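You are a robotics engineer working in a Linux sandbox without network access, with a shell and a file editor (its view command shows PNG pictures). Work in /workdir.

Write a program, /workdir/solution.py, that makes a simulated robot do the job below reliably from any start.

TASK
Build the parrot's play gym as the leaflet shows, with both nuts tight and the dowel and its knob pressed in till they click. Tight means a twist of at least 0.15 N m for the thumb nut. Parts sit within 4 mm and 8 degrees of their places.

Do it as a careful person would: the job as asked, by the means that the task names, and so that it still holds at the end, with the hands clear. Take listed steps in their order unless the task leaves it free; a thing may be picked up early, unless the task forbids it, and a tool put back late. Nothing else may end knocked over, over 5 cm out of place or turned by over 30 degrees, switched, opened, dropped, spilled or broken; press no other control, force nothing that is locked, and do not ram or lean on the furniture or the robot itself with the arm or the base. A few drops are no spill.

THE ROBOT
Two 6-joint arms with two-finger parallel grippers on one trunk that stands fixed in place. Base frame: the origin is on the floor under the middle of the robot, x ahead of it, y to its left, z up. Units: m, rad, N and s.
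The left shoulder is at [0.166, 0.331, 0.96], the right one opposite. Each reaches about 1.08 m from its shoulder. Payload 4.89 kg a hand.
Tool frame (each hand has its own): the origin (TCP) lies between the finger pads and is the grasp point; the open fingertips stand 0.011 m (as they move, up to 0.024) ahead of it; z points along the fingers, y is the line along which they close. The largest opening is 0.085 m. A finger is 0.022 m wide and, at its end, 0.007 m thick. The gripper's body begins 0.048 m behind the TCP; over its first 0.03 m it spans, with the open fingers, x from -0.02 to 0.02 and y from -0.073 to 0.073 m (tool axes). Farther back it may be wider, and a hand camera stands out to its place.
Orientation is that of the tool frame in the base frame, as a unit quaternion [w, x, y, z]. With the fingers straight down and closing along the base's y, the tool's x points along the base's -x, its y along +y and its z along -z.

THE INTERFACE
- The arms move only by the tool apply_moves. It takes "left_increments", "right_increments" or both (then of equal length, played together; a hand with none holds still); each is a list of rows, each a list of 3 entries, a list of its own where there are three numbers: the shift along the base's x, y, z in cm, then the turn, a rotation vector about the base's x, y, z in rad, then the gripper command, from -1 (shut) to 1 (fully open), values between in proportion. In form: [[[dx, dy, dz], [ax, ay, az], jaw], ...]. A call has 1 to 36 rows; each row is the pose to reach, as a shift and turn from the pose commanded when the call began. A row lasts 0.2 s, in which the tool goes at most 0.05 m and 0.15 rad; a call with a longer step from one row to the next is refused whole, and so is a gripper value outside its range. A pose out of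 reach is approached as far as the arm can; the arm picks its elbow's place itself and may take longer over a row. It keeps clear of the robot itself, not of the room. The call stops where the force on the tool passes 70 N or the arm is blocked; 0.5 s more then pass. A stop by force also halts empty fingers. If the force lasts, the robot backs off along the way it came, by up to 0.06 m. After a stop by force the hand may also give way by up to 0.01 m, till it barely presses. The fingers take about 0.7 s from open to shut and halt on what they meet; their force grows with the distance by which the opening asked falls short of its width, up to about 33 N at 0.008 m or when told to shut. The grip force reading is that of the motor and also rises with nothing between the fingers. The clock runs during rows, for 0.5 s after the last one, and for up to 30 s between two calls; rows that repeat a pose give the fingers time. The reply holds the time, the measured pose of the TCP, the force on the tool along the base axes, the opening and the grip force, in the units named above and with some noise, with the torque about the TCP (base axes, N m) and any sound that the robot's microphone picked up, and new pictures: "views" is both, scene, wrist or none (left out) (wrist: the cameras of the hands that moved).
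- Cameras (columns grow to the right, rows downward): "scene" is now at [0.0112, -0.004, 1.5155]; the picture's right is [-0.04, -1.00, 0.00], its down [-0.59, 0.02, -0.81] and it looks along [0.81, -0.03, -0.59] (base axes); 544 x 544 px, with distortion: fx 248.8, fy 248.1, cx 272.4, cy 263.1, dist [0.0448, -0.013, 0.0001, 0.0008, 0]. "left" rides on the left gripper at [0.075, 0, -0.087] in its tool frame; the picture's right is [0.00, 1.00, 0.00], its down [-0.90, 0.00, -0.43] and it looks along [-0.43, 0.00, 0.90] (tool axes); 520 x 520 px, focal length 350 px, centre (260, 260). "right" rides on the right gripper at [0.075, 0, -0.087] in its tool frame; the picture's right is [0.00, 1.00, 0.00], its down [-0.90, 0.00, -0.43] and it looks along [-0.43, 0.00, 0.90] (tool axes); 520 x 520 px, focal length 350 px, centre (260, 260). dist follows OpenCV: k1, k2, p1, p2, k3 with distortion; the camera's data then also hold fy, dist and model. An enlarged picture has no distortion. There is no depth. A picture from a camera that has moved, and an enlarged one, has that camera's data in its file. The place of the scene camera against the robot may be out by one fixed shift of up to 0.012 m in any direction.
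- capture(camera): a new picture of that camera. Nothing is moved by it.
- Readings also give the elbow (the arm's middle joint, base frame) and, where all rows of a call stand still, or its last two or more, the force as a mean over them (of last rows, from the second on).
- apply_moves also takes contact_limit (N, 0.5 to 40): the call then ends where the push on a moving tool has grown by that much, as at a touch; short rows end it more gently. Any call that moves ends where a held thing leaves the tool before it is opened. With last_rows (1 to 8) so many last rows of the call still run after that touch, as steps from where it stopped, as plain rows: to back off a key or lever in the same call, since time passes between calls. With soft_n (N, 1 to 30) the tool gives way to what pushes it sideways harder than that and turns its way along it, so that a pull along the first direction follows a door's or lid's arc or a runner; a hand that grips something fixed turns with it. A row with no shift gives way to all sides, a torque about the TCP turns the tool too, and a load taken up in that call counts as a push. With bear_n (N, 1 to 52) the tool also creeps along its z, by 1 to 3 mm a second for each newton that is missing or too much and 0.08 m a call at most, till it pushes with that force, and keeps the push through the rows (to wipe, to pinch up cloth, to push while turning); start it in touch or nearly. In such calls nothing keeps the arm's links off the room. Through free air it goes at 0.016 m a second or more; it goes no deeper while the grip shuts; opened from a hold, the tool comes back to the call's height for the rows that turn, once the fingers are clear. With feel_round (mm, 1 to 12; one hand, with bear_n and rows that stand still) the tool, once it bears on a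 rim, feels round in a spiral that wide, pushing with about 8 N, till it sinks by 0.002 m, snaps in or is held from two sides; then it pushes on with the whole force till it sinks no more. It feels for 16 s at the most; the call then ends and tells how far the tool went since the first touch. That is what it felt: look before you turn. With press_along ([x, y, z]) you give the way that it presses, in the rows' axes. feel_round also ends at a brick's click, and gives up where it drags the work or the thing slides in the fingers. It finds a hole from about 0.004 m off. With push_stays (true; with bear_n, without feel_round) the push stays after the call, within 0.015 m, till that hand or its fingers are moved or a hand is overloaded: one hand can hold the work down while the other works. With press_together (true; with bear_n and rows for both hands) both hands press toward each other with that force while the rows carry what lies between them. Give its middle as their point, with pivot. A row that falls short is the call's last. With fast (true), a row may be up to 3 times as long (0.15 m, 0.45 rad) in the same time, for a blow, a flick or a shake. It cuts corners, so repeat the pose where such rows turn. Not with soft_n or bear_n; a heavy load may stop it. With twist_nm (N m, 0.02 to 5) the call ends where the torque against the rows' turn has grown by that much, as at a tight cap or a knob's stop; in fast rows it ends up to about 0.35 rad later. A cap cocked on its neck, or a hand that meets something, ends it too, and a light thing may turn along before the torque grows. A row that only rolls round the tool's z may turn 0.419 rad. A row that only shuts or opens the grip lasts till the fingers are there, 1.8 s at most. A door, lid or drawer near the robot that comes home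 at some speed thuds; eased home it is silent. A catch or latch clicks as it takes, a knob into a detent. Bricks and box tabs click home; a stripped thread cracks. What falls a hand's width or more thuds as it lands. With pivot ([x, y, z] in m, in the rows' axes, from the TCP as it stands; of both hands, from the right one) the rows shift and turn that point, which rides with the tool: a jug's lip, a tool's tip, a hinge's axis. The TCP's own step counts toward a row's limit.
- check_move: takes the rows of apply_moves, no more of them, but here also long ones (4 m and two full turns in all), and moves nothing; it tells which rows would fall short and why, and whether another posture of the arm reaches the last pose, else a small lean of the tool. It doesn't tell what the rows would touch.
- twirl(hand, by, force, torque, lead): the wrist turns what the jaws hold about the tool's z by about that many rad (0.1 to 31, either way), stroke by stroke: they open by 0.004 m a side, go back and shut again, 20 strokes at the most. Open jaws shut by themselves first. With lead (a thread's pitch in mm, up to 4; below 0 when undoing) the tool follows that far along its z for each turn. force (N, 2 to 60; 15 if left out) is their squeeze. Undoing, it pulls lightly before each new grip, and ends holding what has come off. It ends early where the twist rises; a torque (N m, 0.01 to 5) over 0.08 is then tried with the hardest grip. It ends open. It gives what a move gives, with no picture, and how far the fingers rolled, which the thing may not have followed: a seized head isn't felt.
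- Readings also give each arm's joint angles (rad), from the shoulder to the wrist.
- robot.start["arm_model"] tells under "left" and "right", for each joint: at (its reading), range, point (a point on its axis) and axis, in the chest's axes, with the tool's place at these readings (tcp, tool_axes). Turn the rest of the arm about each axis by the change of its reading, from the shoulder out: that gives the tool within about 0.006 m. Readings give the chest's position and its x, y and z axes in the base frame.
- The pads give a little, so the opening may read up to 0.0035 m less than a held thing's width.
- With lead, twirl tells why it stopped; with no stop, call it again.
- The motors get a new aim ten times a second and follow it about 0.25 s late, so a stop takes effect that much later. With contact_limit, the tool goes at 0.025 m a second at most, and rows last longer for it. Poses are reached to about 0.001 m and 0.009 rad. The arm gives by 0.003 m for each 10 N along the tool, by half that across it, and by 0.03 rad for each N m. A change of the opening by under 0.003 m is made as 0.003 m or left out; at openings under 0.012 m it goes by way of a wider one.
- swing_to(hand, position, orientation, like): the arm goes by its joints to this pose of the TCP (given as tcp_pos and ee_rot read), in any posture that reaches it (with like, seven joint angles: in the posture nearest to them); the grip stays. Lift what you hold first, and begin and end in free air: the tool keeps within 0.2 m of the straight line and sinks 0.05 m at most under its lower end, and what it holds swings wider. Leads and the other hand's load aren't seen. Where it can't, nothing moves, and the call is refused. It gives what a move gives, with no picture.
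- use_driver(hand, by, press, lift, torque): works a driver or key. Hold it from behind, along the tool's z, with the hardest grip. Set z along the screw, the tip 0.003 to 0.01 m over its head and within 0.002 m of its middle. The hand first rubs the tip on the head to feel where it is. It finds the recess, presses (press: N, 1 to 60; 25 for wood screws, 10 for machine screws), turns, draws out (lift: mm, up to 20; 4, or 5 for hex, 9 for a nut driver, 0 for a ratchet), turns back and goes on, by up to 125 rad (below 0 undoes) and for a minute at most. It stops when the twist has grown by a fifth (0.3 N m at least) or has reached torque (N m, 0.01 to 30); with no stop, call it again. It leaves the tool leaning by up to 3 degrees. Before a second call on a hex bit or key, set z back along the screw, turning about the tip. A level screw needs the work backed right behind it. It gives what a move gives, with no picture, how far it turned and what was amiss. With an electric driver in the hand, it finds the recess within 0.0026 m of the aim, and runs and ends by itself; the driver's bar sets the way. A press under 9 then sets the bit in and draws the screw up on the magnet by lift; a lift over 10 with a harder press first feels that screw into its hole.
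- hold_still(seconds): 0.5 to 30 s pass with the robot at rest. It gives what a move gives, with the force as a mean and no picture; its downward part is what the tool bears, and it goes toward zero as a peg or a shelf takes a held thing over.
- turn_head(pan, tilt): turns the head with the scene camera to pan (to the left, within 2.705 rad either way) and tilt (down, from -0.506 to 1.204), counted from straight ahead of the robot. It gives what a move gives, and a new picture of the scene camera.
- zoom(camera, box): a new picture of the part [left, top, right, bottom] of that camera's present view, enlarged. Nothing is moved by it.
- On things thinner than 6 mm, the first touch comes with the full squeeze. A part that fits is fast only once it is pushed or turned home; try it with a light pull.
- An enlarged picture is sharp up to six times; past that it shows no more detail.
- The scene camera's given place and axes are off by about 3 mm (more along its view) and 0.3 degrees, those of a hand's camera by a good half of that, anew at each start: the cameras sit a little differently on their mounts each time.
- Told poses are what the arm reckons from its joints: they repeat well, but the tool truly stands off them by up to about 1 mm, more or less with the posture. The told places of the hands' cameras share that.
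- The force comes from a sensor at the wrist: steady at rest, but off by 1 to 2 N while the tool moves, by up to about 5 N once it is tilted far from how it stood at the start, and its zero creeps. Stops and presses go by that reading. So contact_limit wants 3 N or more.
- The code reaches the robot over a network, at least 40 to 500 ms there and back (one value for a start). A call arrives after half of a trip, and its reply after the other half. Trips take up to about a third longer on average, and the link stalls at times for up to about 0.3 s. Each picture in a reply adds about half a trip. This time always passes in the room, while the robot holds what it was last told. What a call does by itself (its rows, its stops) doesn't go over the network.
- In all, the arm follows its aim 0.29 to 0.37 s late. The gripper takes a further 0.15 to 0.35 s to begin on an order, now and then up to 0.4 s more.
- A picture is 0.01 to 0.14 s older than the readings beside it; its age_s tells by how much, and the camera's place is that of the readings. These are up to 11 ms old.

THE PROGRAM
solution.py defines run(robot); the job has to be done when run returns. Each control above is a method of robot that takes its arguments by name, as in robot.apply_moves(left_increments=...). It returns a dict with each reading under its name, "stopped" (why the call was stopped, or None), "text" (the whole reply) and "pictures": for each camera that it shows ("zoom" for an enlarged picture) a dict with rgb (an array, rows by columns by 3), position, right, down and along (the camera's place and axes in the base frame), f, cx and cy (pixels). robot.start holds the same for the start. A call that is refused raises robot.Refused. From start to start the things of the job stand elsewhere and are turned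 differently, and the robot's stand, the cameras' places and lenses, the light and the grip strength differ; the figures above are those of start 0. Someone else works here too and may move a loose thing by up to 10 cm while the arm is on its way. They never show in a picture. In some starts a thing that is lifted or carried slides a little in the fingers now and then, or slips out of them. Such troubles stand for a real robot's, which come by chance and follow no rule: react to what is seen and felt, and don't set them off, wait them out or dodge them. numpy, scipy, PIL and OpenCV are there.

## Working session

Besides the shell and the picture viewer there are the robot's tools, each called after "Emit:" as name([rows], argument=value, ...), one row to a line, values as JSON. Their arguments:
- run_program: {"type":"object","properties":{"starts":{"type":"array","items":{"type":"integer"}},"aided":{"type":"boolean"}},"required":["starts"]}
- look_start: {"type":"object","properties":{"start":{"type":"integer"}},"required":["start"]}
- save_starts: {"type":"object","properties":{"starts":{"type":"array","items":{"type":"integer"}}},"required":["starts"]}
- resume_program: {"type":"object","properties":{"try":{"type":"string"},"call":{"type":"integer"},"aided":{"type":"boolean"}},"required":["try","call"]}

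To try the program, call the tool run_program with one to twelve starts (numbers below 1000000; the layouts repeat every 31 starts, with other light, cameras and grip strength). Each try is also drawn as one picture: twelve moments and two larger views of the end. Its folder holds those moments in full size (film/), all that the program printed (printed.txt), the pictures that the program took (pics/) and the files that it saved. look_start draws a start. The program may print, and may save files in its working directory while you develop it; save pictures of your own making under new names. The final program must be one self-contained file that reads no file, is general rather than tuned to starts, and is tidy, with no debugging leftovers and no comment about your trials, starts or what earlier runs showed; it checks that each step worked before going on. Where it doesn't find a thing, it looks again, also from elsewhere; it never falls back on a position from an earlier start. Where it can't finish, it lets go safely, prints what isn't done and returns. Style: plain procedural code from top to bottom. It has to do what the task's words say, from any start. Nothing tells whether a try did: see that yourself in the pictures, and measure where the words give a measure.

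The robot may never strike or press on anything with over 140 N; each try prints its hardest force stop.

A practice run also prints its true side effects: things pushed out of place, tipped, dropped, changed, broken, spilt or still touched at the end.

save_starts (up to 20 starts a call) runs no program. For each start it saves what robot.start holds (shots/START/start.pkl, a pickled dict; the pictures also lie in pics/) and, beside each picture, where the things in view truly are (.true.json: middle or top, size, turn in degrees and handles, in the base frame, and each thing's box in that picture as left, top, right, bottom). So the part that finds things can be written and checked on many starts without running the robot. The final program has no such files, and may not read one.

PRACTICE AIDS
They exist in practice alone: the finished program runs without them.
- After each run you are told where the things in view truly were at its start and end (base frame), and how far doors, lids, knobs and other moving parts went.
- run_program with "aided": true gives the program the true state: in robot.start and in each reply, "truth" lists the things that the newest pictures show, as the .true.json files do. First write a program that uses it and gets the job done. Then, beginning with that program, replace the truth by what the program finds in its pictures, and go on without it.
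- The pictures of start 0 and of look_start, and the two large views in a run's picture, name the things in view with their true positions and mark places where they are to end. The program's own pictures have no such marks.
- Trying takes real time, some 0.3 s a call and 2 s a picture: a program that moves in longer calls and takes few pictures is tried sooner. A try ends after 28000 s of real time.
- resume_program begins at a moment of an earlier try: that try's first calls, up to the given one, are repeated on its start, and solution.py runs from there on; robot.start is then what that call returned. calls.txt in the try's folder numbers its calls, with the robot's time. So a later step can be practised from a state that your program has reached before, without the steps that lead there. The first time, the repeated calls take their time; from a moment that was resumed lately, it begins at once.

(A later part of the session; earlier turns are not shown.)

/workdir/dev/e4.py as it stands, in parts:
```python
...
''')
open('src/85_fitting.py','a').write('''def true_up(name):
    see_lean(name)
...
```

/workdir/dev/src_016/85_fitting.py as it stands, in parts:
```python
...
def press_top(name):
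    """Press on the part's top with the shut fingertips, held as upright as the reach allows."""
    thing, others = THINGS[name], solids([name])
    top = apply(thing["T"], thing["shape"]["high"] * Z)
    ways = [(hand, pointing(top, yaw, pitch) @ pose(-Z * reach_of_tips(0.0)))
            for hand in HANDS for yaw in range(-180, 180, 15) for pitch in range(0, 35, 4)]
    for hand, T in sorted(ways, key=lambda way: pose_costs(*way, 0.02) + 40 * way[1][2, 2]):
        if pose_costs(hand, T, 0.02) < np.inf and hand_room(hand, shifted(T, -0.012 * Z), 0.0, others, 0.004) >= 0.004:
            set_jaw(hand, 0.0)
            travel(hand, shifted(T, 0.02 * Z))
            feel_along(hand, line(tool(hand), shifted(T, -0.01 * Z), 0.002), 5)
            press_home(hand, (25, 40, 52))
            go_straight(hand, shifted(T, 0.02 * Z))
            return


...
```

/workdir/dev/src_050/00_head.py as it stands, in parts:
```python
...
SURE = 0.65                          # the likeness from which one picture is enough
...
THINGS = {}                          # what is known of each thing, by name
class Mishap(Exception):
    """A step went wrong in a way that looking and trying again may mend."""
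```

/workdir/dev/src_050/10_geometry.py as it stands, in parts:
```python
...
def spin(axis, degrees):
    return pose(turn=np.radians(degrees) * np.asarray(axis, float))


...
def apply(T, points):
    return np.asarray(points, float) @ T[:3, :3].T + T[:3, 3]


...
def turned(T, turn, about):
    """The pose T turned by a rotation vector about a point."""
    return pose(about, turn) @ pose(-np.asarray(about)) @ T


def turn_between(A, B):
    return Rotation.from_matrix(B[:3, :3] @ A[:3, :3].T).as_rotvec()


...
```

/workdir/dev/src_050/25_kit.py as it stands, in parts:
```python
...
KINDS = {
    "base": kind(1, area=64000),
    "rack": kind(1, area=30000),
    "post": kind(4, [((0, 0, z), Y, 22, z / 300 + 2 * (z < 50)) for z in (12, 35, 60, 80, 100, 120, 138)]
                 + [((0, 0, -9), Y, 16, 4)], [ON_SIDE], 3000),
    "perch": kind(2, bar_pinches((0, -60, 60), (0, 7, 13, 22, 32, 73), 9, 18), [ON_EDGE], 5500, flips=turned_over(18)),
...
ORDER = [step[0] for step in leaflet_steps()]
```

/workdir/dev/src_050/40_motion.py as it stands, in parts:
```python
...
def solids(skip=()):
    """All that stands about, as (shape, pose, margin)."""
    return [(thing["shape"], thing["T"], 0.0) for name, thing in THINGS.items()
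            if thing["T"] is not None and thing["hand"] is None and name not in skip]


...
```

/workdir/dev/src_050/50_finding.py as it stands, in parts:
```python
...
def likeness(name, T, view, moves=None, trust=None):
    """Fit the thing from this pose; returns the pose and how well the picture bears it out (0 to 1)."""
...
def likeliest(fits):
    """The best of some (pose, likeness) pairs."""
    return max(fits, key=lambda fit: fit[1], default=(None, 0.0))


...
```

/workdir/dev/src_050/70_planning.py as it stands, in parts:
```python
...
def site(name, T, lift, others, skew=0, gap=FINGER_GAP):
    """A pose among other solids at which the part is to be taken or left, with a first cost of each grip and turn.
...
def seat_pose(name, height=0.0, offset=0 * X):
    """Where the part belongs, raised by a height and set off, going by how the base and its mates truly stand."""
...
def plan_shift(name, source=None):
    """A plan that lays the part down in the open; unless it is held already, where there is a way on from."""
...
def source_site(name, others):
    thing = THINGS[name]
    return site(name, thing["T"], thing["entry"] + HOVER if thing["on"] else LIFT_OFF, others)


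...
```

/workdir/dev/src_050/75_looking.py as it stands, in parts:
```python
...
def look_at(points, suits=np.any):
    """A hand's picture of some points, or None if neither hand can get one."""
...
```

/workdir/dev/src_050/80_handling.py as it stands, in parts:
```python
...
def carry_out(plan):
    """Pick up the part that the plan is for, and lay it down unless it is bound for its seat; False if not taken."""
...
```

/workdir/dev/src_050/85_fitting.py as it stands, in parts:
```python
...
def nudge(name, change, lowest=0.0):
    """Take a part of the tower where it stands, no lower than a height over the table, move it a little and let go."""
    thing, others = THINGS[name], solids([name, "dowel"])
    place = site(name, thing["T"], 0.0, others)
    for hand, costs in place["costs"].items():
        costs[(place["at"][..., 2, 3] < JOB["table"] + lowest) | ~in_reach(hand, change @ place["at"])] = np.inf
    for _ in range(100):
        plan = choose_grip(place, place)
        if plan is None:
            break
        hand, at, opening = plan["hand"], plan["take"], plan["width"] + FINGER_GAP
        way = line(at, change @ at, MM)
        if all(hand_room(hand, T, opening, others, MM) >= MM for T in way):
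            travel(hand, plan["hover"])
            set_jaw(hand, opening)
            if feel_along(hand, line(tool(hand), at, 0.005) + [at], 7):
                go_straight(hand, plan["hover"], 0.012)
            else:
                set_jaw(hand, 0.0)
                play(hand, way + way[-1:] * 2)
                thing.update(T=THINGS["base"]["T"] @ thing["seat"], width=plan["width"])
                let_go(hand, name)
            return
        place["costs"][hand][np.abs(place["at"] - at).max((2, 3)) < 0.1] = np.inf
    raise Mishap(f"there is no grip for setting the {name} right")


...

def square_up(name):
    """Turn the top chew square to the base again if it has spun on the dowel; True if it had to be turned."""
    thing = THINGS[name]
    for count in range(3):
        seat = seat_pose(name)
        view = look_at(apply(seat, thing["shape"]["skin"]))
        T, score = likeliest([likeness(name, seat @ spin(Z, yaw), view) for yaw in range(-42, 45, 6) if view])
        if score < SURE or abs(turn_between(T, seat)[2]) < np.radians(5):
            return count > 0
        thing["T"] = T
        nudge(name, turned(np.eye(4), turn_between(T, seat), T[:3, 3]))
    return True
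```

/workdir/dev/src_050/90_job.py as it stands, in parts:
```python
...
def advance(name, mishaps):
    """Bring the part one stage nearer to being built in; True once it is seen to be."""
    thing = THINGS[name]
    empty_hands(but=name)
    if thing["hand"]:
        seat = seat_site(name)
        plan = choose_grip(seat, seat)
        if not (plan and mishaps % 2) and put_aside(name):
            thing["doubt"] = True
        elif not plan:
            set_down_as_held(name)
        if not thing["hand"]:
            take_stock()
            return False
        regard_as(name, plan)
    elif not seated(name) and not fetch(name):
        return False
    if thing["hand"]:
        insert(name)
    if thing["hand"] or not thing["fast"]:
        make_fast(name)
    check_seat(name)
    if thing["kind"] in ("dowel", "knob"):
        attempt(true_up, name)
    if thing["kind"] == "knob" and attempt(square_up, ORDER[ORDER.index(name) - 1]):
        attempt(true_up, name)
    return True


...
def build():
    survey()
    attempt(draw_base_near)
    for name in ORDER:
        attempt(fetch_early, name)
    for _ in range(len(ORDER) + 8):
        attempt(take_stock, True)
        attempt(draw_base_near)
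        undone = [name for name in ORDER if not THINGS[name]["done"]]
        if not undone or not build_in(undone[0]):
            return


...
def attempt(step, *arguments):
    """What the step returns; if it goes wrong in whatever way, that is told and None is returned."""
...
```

```bash
cd /workdir; python - <<'EOF'
import ast,glob
src="".join(open(f).read() for f in sorted(glob.glob('src/*.py')))
for n in ast.parse(src).body:
    if isinstance(n,ast.FunctionDef) and n.name in('site','plan_shift','access','level_moves','colour_share','rivals','foreseen'): print(ast.get_source_segment(src,n)); print()
EOF
```

```text
def colour_share(view, thing, T, others):
    """How much of the thing is in sight at this pose, and how much of that has its colour."""
    points = apply(T, 0.85 * thing["shape"]["skin"] + 0.15 * thing["shape"]["cores"])
    points = points[::1 + len(points) // 300]
    seen = in_sight(view, points, others)
    if not seen.any():
        return 0.0, 0.0
    u, v = np.round(project(view, points[seen])[0]).astype(int).T
    return seen.mean(), painted(view, thing["colour"])[v, u].mean()

def level_moves(thing, T):
    """The moves on a level that change how the thing looks."""
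    return MOVES[:2] if len(KINDS[thing["kind"]]["turns"]) == ROUND and abs(T[2, 2]) > 0.996 else FLAT_MOVES

def rivals(name, T):
    """The other things that are believed to be just where this one would be at the pose T."""
    middle = apply(T, THINGS[name]["shape"]["middle"])
    return [rival for rival, known in THINGS.items() if rival != name and known["T"] is not None
            and np.linalg.norm(apply(known["T"], known["shape"]["middle"]) - middle) < 0.012]

def foreseen(name, meanwhile=True):
    """What will stand about when this part's turn comes; with meanwhile, also what stands about until then."""
    earlier = [part for part in ORDER[:ORDER.index(name)] if not THINGS[part]["done"]]
    return (solids([name] + ([] if meanwhile else earlier))
            + [(THINGS[part]["shape"], seat_pose(part), 0.0) for part in earlier])

def site(name, T, lift, others, skew=0, gap=FINGER_GAP):
    """A pose among other solids at which the part is to be taken or left, with a first cost of each grip and turn.

    With a skew (degrees) the fingers come down that far askew, and turn the part as they close."""
    thing, (held, widths, _) = THINGS[name], grips_of(name)
    gripped, gap = turned(T, Z * np.radians(skew), apply(T, thing["shape"]["middle"])), gap + 0.6 * MM * abs(skew)
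    flips = KINDS[thing["kind"]]["flips"][:None if lean(T) > 45 or thing["hand"] else 1]
    at = np.vstack([gripped @ KINDS[thing["kind"]]["turns"] @ flip for flip in flips])[None] @ held[:, None]
    lowest = (at[..., 2, 3] + reach_of_tips(widths)[:, None] * at[..., 2, 2] - 0.011 * np.abs(at[..., 2, 0])
              - ((widths[:, None] + gap) / 2 + 0.007) * np.abs(at[..., 2, 1]))
    floor = apply(T, thing["shape"]["cloud"])[:, 2].min()
    if thing["kind"] in ("perch", "rung"):
        floor = level_under(at[..., :3, 3] + 0.02 * at[..., :3, 2])
    over_floor = (lowest - floor) / MM
    lowest_tip, longest = (-4, MAX_STRETCH + 0.001) if thing["hand"] else (1.5, MAX_STRETCH - 0.002)
    usable = (over_floor > lowest_tip) & (at[..., 2, 2] < -0.2)
    costs = {hand: np.full(usable.shape, np.inf) for hand in HANDS}
    for hand in [thing["hand"]] if thing["hand"] else HANDS:
        costs[hand][usable] = (pose_costs(hand, at[usable], lift, longest)
                               + 0.5 * np.maximum(0, 2.5 - over_floor[usable]))
    return dict(name=name, T=T, gripped=gripped, gap=gap, lift=lift, others=others, at=at, costs=costs,
                hovers={}, barred=0)

def access(hand, place, at, width):
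    """For the tool pose at which a part is held at a site: where the empty hand hovers, and the least clearance."""
    opening, others, shape = width + place["gap"], place["others"], THINGS[place["name"]]["shape"]
    part, gripped = [(shape, place["T"], 0.0)], [(shape, place["gripped"], 0.0)]
    if (room(hand_shapes(in_mm(width))[1], at, gripped, 2 * MM) < 2 * MM
            or min(room(piece, at, part, 2 * MM) for piece in hand_shapes(in_mm(opening))) < 2 * MM):
        return None, 0.0
    spare = hand_room(hand, at, opening, others, AMPLE_ROOM)
    for height in np.linspace(0, place["lift"], int(place["lift"] / 0.015) + 2):
        if spare > LEAST_ROOM:
            spare = hand_room(hand, shifted(at, Z * height), width, others, spare)
    return way_out(hand, at, opening, part, others, spare) if spare > LEAST_ROOM else (None, 0.0)

def plan_shift(name, source=None):
    """A plan that lays the part down in the open; unless it is held already, where there is a way on from."""
    def bound(rest):
        return totals(source or rest, rest).min() + lean(rest["T"]) / 12 + 3 * rest["T"][0, 2]

    seat, rests = seat_site(name), best_first(rest_sites(name, THINGS[name]["T"]), bound)
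    for plan in itertools.islice(filter(None, (choose_grip(source or rest, rest, 800) for rest in rests)), 10):
        if not source or choose_grip(plan["target"], seat) or plan_detour(name, plan["target"], seat):
            return dict(plan, final=False)
    return None
```

```bash
cd /workdir; grep -n "dead_ends" src/*.py | head -3; python - <<'EOF'
import re
def sub(f,a,b):
    s=open(f).read(); assert s.count(a)==1,(f,a,s.count(a)); open(f,'w').write(s.replace(a,b))
s=open('src/85_fitting.py').read()
i=s.index('def square_up(name):')
s=s[:i]+'''def has_spun(name):
    """Look whether a chew with corners stands askew on the dowel."""
    thing, seat = THINGS[name], seat_pose(name)
    half = 180 // len(KINDS[thing["kind"]]["turns"])
    view = look_at(apply(seat, thing["shape"]["skin"]), lambda ray: ray[2] > -0.8)
    T, score = likeliest([likeness(name, seat @ spin(Z, yaw), view) for yaw in range(3 - half, half, 6) if view])
    thing["askew"] = score > SURE and abs(turn_between(T, seat)[2]) > np.radians(5)
    if thing["askew"]:
        thing["T"] = T
    return thing["askew"]


def square_up(over):
    """Turn the chew under this part square again if it has spun, with a wheel taken off first; True if it had."""
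    name = ORDER[ORDER.index(over) - 1]
    thing = THINGS[name]
    while has_spun(name) and thing["resets"] < 4:
        thing["resets"] += 1
        if THINGS[over]["kind"] == "wheel" and THINGS[over]["on"]:
            plan = plan_shift(over, source_site(over, solids([over])))
            if not (plan and carry_out(plan)):
                raise Mishap(f"the {over} cannot be taken off the {name}")
        else:
            nudge(name, turned(np.eye(4), turn_between(thing["T"], seat_pose(name)), thing["T"][:3, 3]))
    return thing["resets"] > 0


'''
open('src/85_fitting.py','w').write(s)
sub('src/85_fitting.py','''    thing, others = THINGS[name], solids([name, "dowel"])
    place = site(name, thing["T"], 0.0, others)''','''    thing, others = THINGS[name], solids([name])
    place = site(name, thing["T"], 0.0, others)''')
sub('src/90_job.py','''    if thing["kind"] == "knob" and attempt(square_up, ORDER[ORDER.index(name) - 1]):
        attempt(true_up, name)
    return True
''','''    if thing["kind"] == "knob" and attempt(square_up, name):
        attempt(true_up, name)
    if thing["kind"] == "wheel":
        square_up(name)
    return thing["on"] == "base"
''')
sub('src/90_job.py','''    undone = [name for name in ORDER if not THINGS[name]["done"]]
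    print("Not built in: "''','''    undone = [name for name in ORDER if not THINGS[name]["done"] or THINGS[name]["askew"]]
    print("Not built in: "''')
EOF
grep -n "^def new_thing" -A12 src/*.py; grep -n "dead_ends=" -B6 -A6 src/*.py | cut -d- -f3- ; grep -n 'on="base"\|"on"\] =\|on=' src/*.py | cut -c1-170; tail -c 300 dev/src_050/85_fitting.py | cat -A | tail -4
```

```text
src/40_motion.py:328:            THINGS[held_by(hand)]["dead_ends"][hand] += 1
src/60_survey.py:6:                        sought=False, missed=np.zeros(3), dead_ends=dict.fromkeys(HANDS, 0), **more)
src/70_planning.py:241:        costs += 3 * THINGS[name]["dead_ends"][hand]
# ---------------------------------------------------------------- the first look round

def add_thing(name, kind_name, colour, shape=None, **more):
    THINGS[name] = dict(kind=kind_name, colour=colour, shape=shape or shapes()[kind_name], T=None, last=None,
                        hand=None, on="rack" if name in RACK_PLACES else None, done=False, fast=False, doubt=False,
src/60_survey.py:6:                        sought=False, missed=np.zeros(3), dead_ends=dict.fromkeys(HANDS, 0), **more)


def set_up(robot):
    JOB.clear()
    THINGS.clear()
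    start = robot.start
src/40_motion.py:117:        thing.update(hand=None, last=thing["T"], T=None, on=None)
src/40_motion.py:168:        if thing["on"] == name and thing["T"] is not None:
src/60_survey.py:5:                        hand=None, on="rack" if name in RACK_PLACES else None, done=False, fast=False, doubt=False,
src/75_looking.py:9:    if thing["on"] == "rack":
src/75_looking.py:142:    thing.update(last=thing["last"] if thing["T"] is None else thing["T"], T=None, on=None, done=False, doubt=False,
src/75_looking.py:158:            thing.update(T=T, sought=False, on="rack" if racked else "base" if over_seat(name, T) else None)
src/75_looking.py:166:    riders = [part for part in ORDER if THINGS[part]["on"] == name and not THINGS[part]["hand"]]
src/75_looking.py:324:        thing.update(last=seat, T=None, on=None)
src/75_looking.py:327:    thing.update(T=seat if home else T, on="base")
src/80_handling.py:37:            thing["on"] = None
src/80_handling.py:194:    riders = [name for name in ORDER if THINGS[name]["on"] == "base"]
src/85_fitting.py:101:        thing.update(hand=None, on="base", T=pose([*axis[:2], height]))
src/85_fitting.py:189:        thing.update(T=seat_pose(name, max(0.0, short_of_seat(name))), on="base")
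src/90_job.py:24:    return (thing["on"] == "base" and short_of_seat(name) < thing["stop"] + 0.0028
src/90_job.py:74:    return thing["on"] == "base"
        nudge(name, turned(np.eye(4), turn_between(T, seat), T[:3, 3]))$
    return True$
$
$
```

```bash
cd /workdir; ls src dev | head -120; cat src/85_fitting.py
```

```text
dev:
a.png
a.py
b.png
b1.py
b2.py
b3.py
b4.py
b5.py
b6.py
b7.py
b8.py
b9.py
build.py
cal1.pkl
calviews.py
cases
cfg.json
col1.py
col2.py
d1.py
d2.py
d3.py
drop.py
dry.py
dry2.py
e1.py
e2.py
e3.py
e4.py
e5.py
ed.py
endcheck.py
endpic.py
ev_hand.py
ev_survey.py
fing.py
g.py
g1.py
g2.py
geofit.py
geofit2.py
grab.py
h1.py
h2.py
hand
head.py
jumps.py
leaf.pkl
lib0.py
m1.png
m1.py
m2.py
mem.py
mont.py
n1.py
n2.py
n2b.py
n3.py
n4.py
n5.py
o1.txt
o2.txt
p1.py
p2.py
p3.py
p4.py
p5.py
p6.py
pic.py
plain_038.py
plain_043.py
plain_047.py
plain_050.py
q1.py
q2.py
q3.py
q4.py
q5.py
q6.py
q7.py
q8.py
q9.py
rec.py
replay.py
s1.py
s2.py
s3.py
s4.py
s5.py
s6.py
s7.py
s8.py
seatmap.py
shadow.py
showfail.py
side_cases.pkl
src_016
src_018
src_020
src_022
src_024
src_025
src_026
src_027
src_028
src_031
src_034
src_036
src_041
src_045
src_047
src_050
stat_in.py
t1.py
t2.py
t_aim.py
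t_base.py
t_base2.py
t_base3.py
# ---------------------------------------------------------------- building in

def short_of_seat(name):
    return THINGS[name]["T"][2, 3] - seat_pose(name)[2, 3]


def bear_down(hand, force, **options):
    """Push straight down with this force."""
    play(hand, [JOB["aim"][hand]] * 7, bear_n=force, press_along=[0, 0, -1], **options)


def ease_off(hand):
    """Take the push off again: the arm's aim has crept on beyond the tool while it pushed."""
    for _ in range(5):
        push = reading(hand, "wrist_force")[2] - JOB["free force"][hand]
        if push > 14:
            bear_down(hand, 6)
        elif push > 2:
            play(hand, [shifted(JOB["aim"][hand], Z * push * 0.5 * MM)] * 2)
    JOB["aim"][hand] = tool(hand)


def drag(name):
    """Press on a loose part with the shut fingertips and draw it into the open; False if that can't be done."""
    thing, plan = THINGS[name], None if THINGS[name]["on"] else plan_drag(name)
    if plan is None:
        return False
    hand, at, shift = plan
    set_jaw(hand, 0.0)
    travel(hand, shifted(at, Z * LIFT_OFF))
    thing["doubt"] = True
    if feel_along(hand, line(tool(hand), shifted(at, -0.012 * Z), 0.002), 4):
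        at = tool(hand)
        play(hand, [at] * 3 + line(at, shifted(at, shift), 0.004), bear_n=7, press_along=[0, 0, -1])
        ease_off(hand)
        thing["T"] = shifted(thing["T"], shift)
    go_straight(hand, shifted(tool(hand), Z * LIFT_OFF), 0.005)
    return True


def press_home(hand, forces):
    """Push down ever harder until a click is heard."""
    for force in forces:
        if not JOB["clicked"]:
            bear_down(hand, force)
    ease_off(hand)


def press_top(name):
    """Press on the part's top with the shut fingertips, held as upright as the reach allows."""
    thing, others = THINGS[name], solids([name, *THINGS[name]["mates"]])
    top = apply(thing["T"], thing["shape"]["high"] * Z)
    poses = [(hand, pointing(top, yaw, pitch) @ pose(-Z * reach_of_tips(0.0)))
             for hand in HANDS for yaw in range(-180, 180, 15) for pitch in range(0, 35, 4)]
    for hand, T in sorted(poses, key=lambda pair: pose_costs(*pair, LIFT_OFF) + 40 * pair[1][2, 2]):
        pressed = shifted(T, -0.012 * Z)
        if pose_costs(hand, T, LIFT_OFF) < np.inf and hand_room(hand, pressed, 0.0, others, 0.004) >= 0.004:
            set_jaw(hand, 0.0)
            travel(hand, shifted(T, Z * LIFT_OFF))
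            feel_along(hand, line(tool(hand), shifted(T, -0.01 * Z), 0.002), 5)
            press_home(hand, (25, 40, 52))
            go_straight(hand, shifted(T, Z * LIFT_OFF))
            return


def swing_limits(hand, name, T, opening):
    """How far (rad) the tool can swing about the nut's axis from the pose T, clockwise and back."""
    others, axis, limits = solids([name]), THINGS[name]["T"][:3, 3], []
    for way in (-1, 1):
        angle = 0.0
        while angle < 2.0:
            U = turned(T, way * (angle + 0.06) * Z, axis)
            if (posture(hand, U)["stretch"] > MAX_STRETCH - 0.008
                    or hand_room(hand, U, opening, others, 2 * MM) < LEAST_ROOM):
                break
            angle += 0.06
        limits.append(way * angle)
    return limits


def arc(T, axis, start, end, step=0.12):
    return [turned(T, angle * Z, axis) for angle in np.linspace(start, end, int(abs(end - start) / step) + 2)[1:]]


def tighten(hand, name):
    """Run the held nut down its stud, stroke by stroke, until it bears a twist; False if it never does."""
    thing, opening = THINGS[name], THINGS[name]["width"] + FINGER_GAP
    axis, T = thing["T"][:3, 3], tool(hand)
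    grip = shifted(T, -Z * max(0.0, short_of_seat(name) - 2 * MM))
    end, start = swing_limits(hand, name, grip, opening)
    angle, turns = 0.0, 0.0
    for _ in range(int(25 * 2 * np.pi / (start - end)) if start - end > 0.3 else 0):
        stopped = play(hand, arc(T, axis, angle, end), twist_nm=NUT_TWIST)
        reached = turn_between(T, tool(hand))[2]
        if stopped:
            reached -= 0.1
            play(hand, arc(T, axis, reached + 0.1, reached, 0.03) + [turned(T, reached * Z, axis)] * 2)
        twist = reading(hand, "wrist_torque")[2]
        turns += (angle - reached) / (2 * np.pi)
        height = seat_pose(name, max(0.0, thing["stop"] - turns * MM))[2, 3]
        thing.update(hand=None, on="base", T=pose([*axis[:2], height]))
        set_jaw(hand, opening)
        if stopped and twist - reading(hand, "wrist_torque")[2] > NUT_TWIST - 0.03:
            return True
        if turns > 10:
            break
        T, angle = grip, start
        glide(hand, arc(T, axis, reached, start))
        set_jaw(hand, 0.0)
        thing.update(hand=hand, in_hand=inverse(tool(hand)) @ thing["T"])
        check_hold(hand)
    return False


def thread_on(hand, name):
    """Find the dowel's tip with the held part's bore, trying round about if need be; False if it isn't found."""
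    thing = THINGS[name]
    heights = thing["entry"] - np.arange(-3 * MM, min(12 * MM, thing["entry"] - thing["stop"]), 1.3 * MM)
    for offset in [0 * X, *lathe([(3 * MM, 0)], 6), *lathe([(6 * MM, 0)], 12)]:
        poses = [seat_pose(name, height, offset) @ inverse(thing["in_hand"]) for height in heights]
        if feel_along(hand, line(tool(hand), poses[0], 0.003) + poses, 5):
            bear_down(hand, 8)
            ease_off(hand)
        if short_of_seat(name) < thing["entry"] - 4 * MM:
            return True
        go_straight(hand, shifted(tool(hand), Z * 0.005))
    return False


def work_in(hand, name, goal):
    """Lower the lined-up part to its goal, feeling for the way in if it is held up; False if it stays out."""
    thing = THINGS[name]
    enough, top, threaded = thing["stop"] + 1.5 * MM, thing["entry"] + HOVER, "dowel" in thing["mates"]
    if threaded:
        if not thread_on(hand, name):
            return False
        top = short_of_seat(name)
    lower(hand, name, goal, top, thing["entry"], 5)
    before = np.inf
    while enough < short_of_seat(name) < before - 2 * MM:
        before = short_of_seat(name)
        bear_down(hand, 10)
    if short_of_seat(name) > enough and not threaded and thing["kind"] != "nut":
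        bear_down(hand, 12, feel_round=4)
    ease_off(hand)
    beside_stud = thing["kind"] == "nut" and short_of_seat(name) < 0
    return short_of_seat(name) < max(enough, thing["entry"] - 7.5 * MM) and not beside_stud


def press_dowel(hand):
    """Press the held dowel home; hard only if the fingers have room to slide down to its collar."""
    thing, T = THINGS["dowel"], tool(hand)
    fingertips = apply(T, hand_shapes(in_mm(thing["width"]))[0]["cloud"])[:, 2].min()
    low = shifted(T, Z * (seat_pose("dowel")[2, 3] + 0.004 - fingertips))
    backed = in_reach(hand, low) and hand_room(hand, low, thing["width"], solids(), LEAST_ROOM) >= LEAST_ROOM
    press_home(hand, (18, 30, 42, 52) if backed else (16,))


def insert(name):
    """Bring the held part to its seat; if it stays out, aim a little beside, most of all along the line of sight."""
    thing, hand = THINGS[name], THINGS[name]["hand"]
    JOB["clicked"], top = False, thing["entry"] + HOVER
    ahead = unit(np.cross(Z, (seat_pose(name) @ inverse(thing["in_hand"]))[:3, 1]))
    offsets = 2.3 * MM * np.array([0 * X, ahead, -ahead, np.cross(Z, ahead), np.cross(ahead, Z), 2 * ahead, -2 * ahead])
    for offset in offsets[:1] if "dowel" in thing["mates"] else offsets:
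        goal = functools.partial(seat_pose, name, offset=offset)
        line_up(hand, name, goal, top, True)
        if work_in(hand, name, goal):
            return
        if feel_along(hand, line(tool(hand), shifted(tool(hand), Z * max(0.0, top - short_of_seat(name))), 0.004), 18):
            return
    raise Mishap(f"the {name} does not go in")


def make_fast(name):
    """Tighten or press home the part that is at its seat, if it is of that kind, and let go of it."""
    thing, hand = THINGS[name], THINGS[name]["hand"]
    if thing["kind"] == "nut":
        if hand is None:
            thing["T"], seat = seat_pose(name, max(0.0, short_of_seat(name))), dict(seat_site(name), lift=0.0)
            plan = choose_grip(seat, seat)
            if not (plan and take(name, plan)):
                raise Mishap(f"there is no grip for turning the {name}")
            hand = plan["hand"]
        thing["fast"] = tighten(hand, name)
    if hand:
        if thing["kind"] == "dowel":
            press_dowel(hand)
        thing.update(T=seat_pose(name, max(0.0, short_of_seat(name))), on="base")
        let_go(hand, name)
    if thing["kind"] in ("dowel", "knob"):
        if not JOB["clicked"]:
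            press_top(name)
        thing["fast"] = JOB["clicked"]


def nudge(name, change, lowest=0.0):
    """Take a part of the tower where it stands, no lower than a height over the table, move it a little and let go."""
    thing, others = THINGS[name], solids([name])
    place = site(name, thing["T"], 0.0, others)
    for hand, costs in place["costs"].items():
        costs[(place["at"][..., 2, 3] < JOB["table"] + lowest) | ~in_reach(hand, change @ place["at"])] = np.inf
    for _ in range(100):
        plan = choose_grip(place, place)
        if plan is None:
            break
        hand, at, opening = plan["hand"], plan["take"], plan["width"] + FINGER_GAP
        way = line(at, change @ at, MM)
        if all(hand_room(hand, T, opening, others, MM) >= MM for T in way):
            travel(hand, plan["hover"])
            set_jaw(hand, opening)
            if feel_along(hand, line(tool(hand), at, 0.005) + [at], 7):
                go_straight(hand, plan["hover"], 0.012)
            else:
                set_jaw(hand, 0.0)
                play(hand, way + way[-1:] * 2)
                thing.update(T=THINGS["base"]["T"] @ thing["seat"], width=plan["width"])
                let_go(hand, name)
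            return
        place["costs"][hand][np.abs(place["at"] - at).max((2, 3)) < 0.1] = np.inf
    raise Mishap(f"there is no grip for setting the {name} right")


def true_up(name):
    """Take the dowel by its top or by its knob and set it upright, for it can lean in its hole."""
    for _ in range(3):
        off = see_top(name)
        if np.linalg.norm(off) < 0.002:
            return
        nudge(name, pose(-off), 0.135)


def has_spun(name):
    """Look whether a chew with corners stands askew on the dowel."""
    thing, seat = THINGS[name], seat_pose(name)
    half = 180 // len(KINDS[thing["kind"]]["turns"])
    view = look_at(apply(seat, thing["shape"]["skin"]), lambda ray: ray[2] > -0.8)
    T, score = likeliest([likeness(name, seat @ spin(Z, yaw), view) for yaw in range(3 - half, half, 6) if view])
    thing["askew"] = score > SURE and abs(turn_between(T, seat)[2]) > np.radians(5)
    if thing["askew"]:
        thing["T"] = T
    return thing["askew"]


def square_up(over):
    """Turn the chew under this part square again if it has spun, with a wheel taken off first; True if it had."""
    name = ORDER[ORDER.index(over) - 1]
    thing = THINGS[name]
    while has_spun(name) and thing["resets"] < 4:
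        thing["resets"] += 1
        if THINGS[over]["kind"] == "wheel" and THINGS[over]["on"]:
            plan = plan_shift(over, source_site(over, solids([over])))
            if not (plan and carry_out(plan)):
                raise Mishap(f"the {over} cannot be taken off the {name}")
        else:
            nudge(name, turned(np.eye(4), turn_between(thing["T"], seat_pose(name)), thing["T"][:3, 3]))
    return thing["resets"] > 0
```

```bash
cd /workdir; cat src/90_job.py; grep -n "def add_thing" -A22 src/60_survey.py
```

```text
# ---------------------------------------------------------------- the job

def fetch(name):
    """Pick the part up with a grip that takes it to its seat, or else bring it nearer to that; True if it is held."""
    thing = THINGS[name]
    if thing["T"] is None:
        raise Mishap(f"the {name} is nowhere to be seen")
    plan = (plan_move(name, solids([name])) or plan_shift(name, source_site(name, solids([name])))
            or plan_askew(name) or plan_clearing(name))
    if plan:
        carry_out(plan)
    elif not slide_base(lambda T: -room(thing["shape"], thing["T"], [(shapes()["base"], T, 0.0)], 0.03)):
        if not drag(name):
            for part in [name, *loose_near(name, 0.05)]:
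                THINGS[part]["doubt"] = not THINGS[part]["on"]
            raise Mishap(f"there is no grip for the {name}")
        take_stock()
    return thing["hand"] is not None


def seated(name):
    """Whether the part is in its seat, and wants no more than to be made fast."""
    thing = THINGS[name]
    return (thing["on"] == "base" and short_of_seat(name) < thing["stop"] + 0.0028
            and (thing["stop"] > 0 or np.linalg.norm(turn_between(thing["T"], seat_pose(name))) < np.radians(6)))


def check_seat(name):
    """Make sure that the part is at home: by its click if it has one, else by looking."""
    thing = THINGS[name]
    if thing["kind"] in ("dowel", "knob") and thing["fast"]:
        thing["T"] = seat_pose(name)
        return
    seat = seat_pose(name)
    at_hand = [hand for hand in HANDS if gap_between(tool(hand), PARKED[hand]) > 0.5
               and telling(name, seat, unit((seat - lens(hand)["T"])[:3, 3]))]
    if not (at_hand and inspect(look(at_hand[0]), name)):
        view = look_at(apply(seat, thing["shape"]["skin"]), functools.partial(telling, name, seat))
        if not (view and inspect(view, name)):
            thing["fast"] = False
            raise Mishap(f"the {name} is not at home in its seat")
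    if thing["stop"] > 0 and not thing["fast"]:
        raise Mishap(f"the {name} is not fast")


def advance(name, mishaps):
    """Bring the part one stage nearer to being built in; True once it is seen to be."""
    thing = THINGS[name]
    empty_hands(but=name)
    if thing["hand"]:
        seat = seat_site(name)
        plan = choose_grip(seat, seat)
        if not (plan and mishaps % 2) and put_aside(name):
            thing["doubt"] = True
        elif not plan:
            set_down_as_held(name)
        if not thing["hand"]:
            take_stock()
            return False
        regard_as(name, plan)
    elif not seated(name) and not fetch(name):
        return False
    if thing["hand"]:
        insert(name)
    if thing["hand"] or not thing["fast"]:
        make_fast(name)
    check_seat(name)
    if thing["kind"] in ("dowel", "knob"):
        attempt(true_up, name)
    if thing["kind"] == "knob" and attempt(square_up, name):
        attempt(true_up, name)
    if thing["kind"] == "wheel":
        square_up(name)
    return thing["on"] == "base"


def fetch_early(name):
    """Bring a loose part nearer now if the parts that go in before it would bar the way to it."""
    thing = THINGS[name]
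    for _ in range(6):
        try:
            empty_hands()
            if thing["on"] or thing["T"] is None:
                return
            later = plan_move(name, foreseen(name, meanwhile=False))
            if later and later["cost"] < AWKWARD:
                return
            plan = plan_move(name, solids([name]), straight=False)
            if not later:
                plan = plan or plan_askew(name) or plan_clearing(name)
            if not plan or later and plan["cost"] + 2 > later["cost"]:
                return
            if carry_out(plan) and plan["source"]["name"] == name:
                return
        except Mishap as mishap:
            print(mishap)
            attempt(take_stock)


def build_in(name):
    """Keep at a part until it is built in; False if mishaps keep that from it."""
    thing, mishaps = THINGS[name], 0
    for _ in range(20):
        thing["done"] = attempt(advance, name, mishaps)
        if thing["done"]:
            return True
        if thing["done"] is None:
            mishaps += 3 if thing["sought"] else 1
            if mishaps > 7:
                break
            thing["sought"] = False
            attempt(take_stock)
    return False


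def draw_base_near():
    if remoteness(THINGS["base"]["T"]) > LONG_REACH:
        slide_base(remoteness)


def build():
    survey()
    attempt(draw_base_near)
    for name in ORDER:
        attempt(fetch_early, name)
    for _ in range(len(ORDER) + 8):
        attempt(take_stock, True)
        attempt(draw_base_near)
        undone = [name for name in ORDER if not THINGS[name]["done"]]
        if not undone or not build_in(undone[0]):
            return


def clear_away():
    """Lay down what is still held and take the hands out of the way."""
    for hand in HANDS:
        for lay in (put_aside, set_down_as_held):
            if held_by(hand):
                attempt(lay, held_by(hand))
        attempt(park, hand)


def attempt(step, *arguments):
    """What the step returns; if it goes wrong in whatever way, that is told and None is returned."""
    try:
        return step(*arguments)
    except Exception as trouble:
        print(trouble)
        return None


def run(robot):
    set_up(robot)
    attempt(build)
    clear_away()
    undone = [name for name in ORDER if not THINGS[name]["done"] or THINGS[name]["askew"]]
    print("Not built in: " + ", ".join(undone) if undone else "The play gym is built.")
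3:def add_thing(name, kind_name, colour, shape=None, **more):
4-    THINGS[name] = dict(kind=kind_name, colour=colour, shape=shape or shapes()[kind_name], T=None, last=None,
5-                        hand=None, on="rack" if name in RACK_PLACES else None, done=False, fast=False, doubt=False,
6-                        sought=False, missed=np.zeros(3), dead_ends=dict.fromkeys(HANDS, 0), **more)
7-
8-
9-def set_up(robot):
10-    JOB.clear()
11-    THINGS.clear()
12-    start = robot.start
13-    JOB.update({"robot": robot, "reading": start, "lens": start["pictures"], "table": TABLE_GUESS, "table tint": {},
14-                "correction": {camera: np.eye(4) for camera in CAMERAS}, "right end": -2.0, "clicked": False,
15-                "free force": {}, "table outline": oblong(0.83, 0, 0.2, 0.45).astype(np.float32)})
16-    JOB["aim"] = {hand: tool(hand) for hand in HANDS}
17-    JOB["jaw"] = {hand: FULL_OPENING for hand in HANDS}
18-    JOB["mount"] = {hand: inverse(tool(hand)) @ told_pose(start["pictures"][hand]) for hand in HANDS}
19-    add_thing("base", "base", "wood")
20-    for name, kind_name, colour, seat, mates, entry in leaflet_steps():
21-        add_thing(name, kind_name, colour, seat=pose((seat + BASE_TOP * Z) * MM), mates=mates, entry=entry * MM,
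22-                  stop=STOPS.get(kind_name, 0) * MM)
23-    add_thing("rack", "rack", "wood", loaded("rack", {name: in_rack(name) for name in RACK_PLACES}))
24-
25-
```

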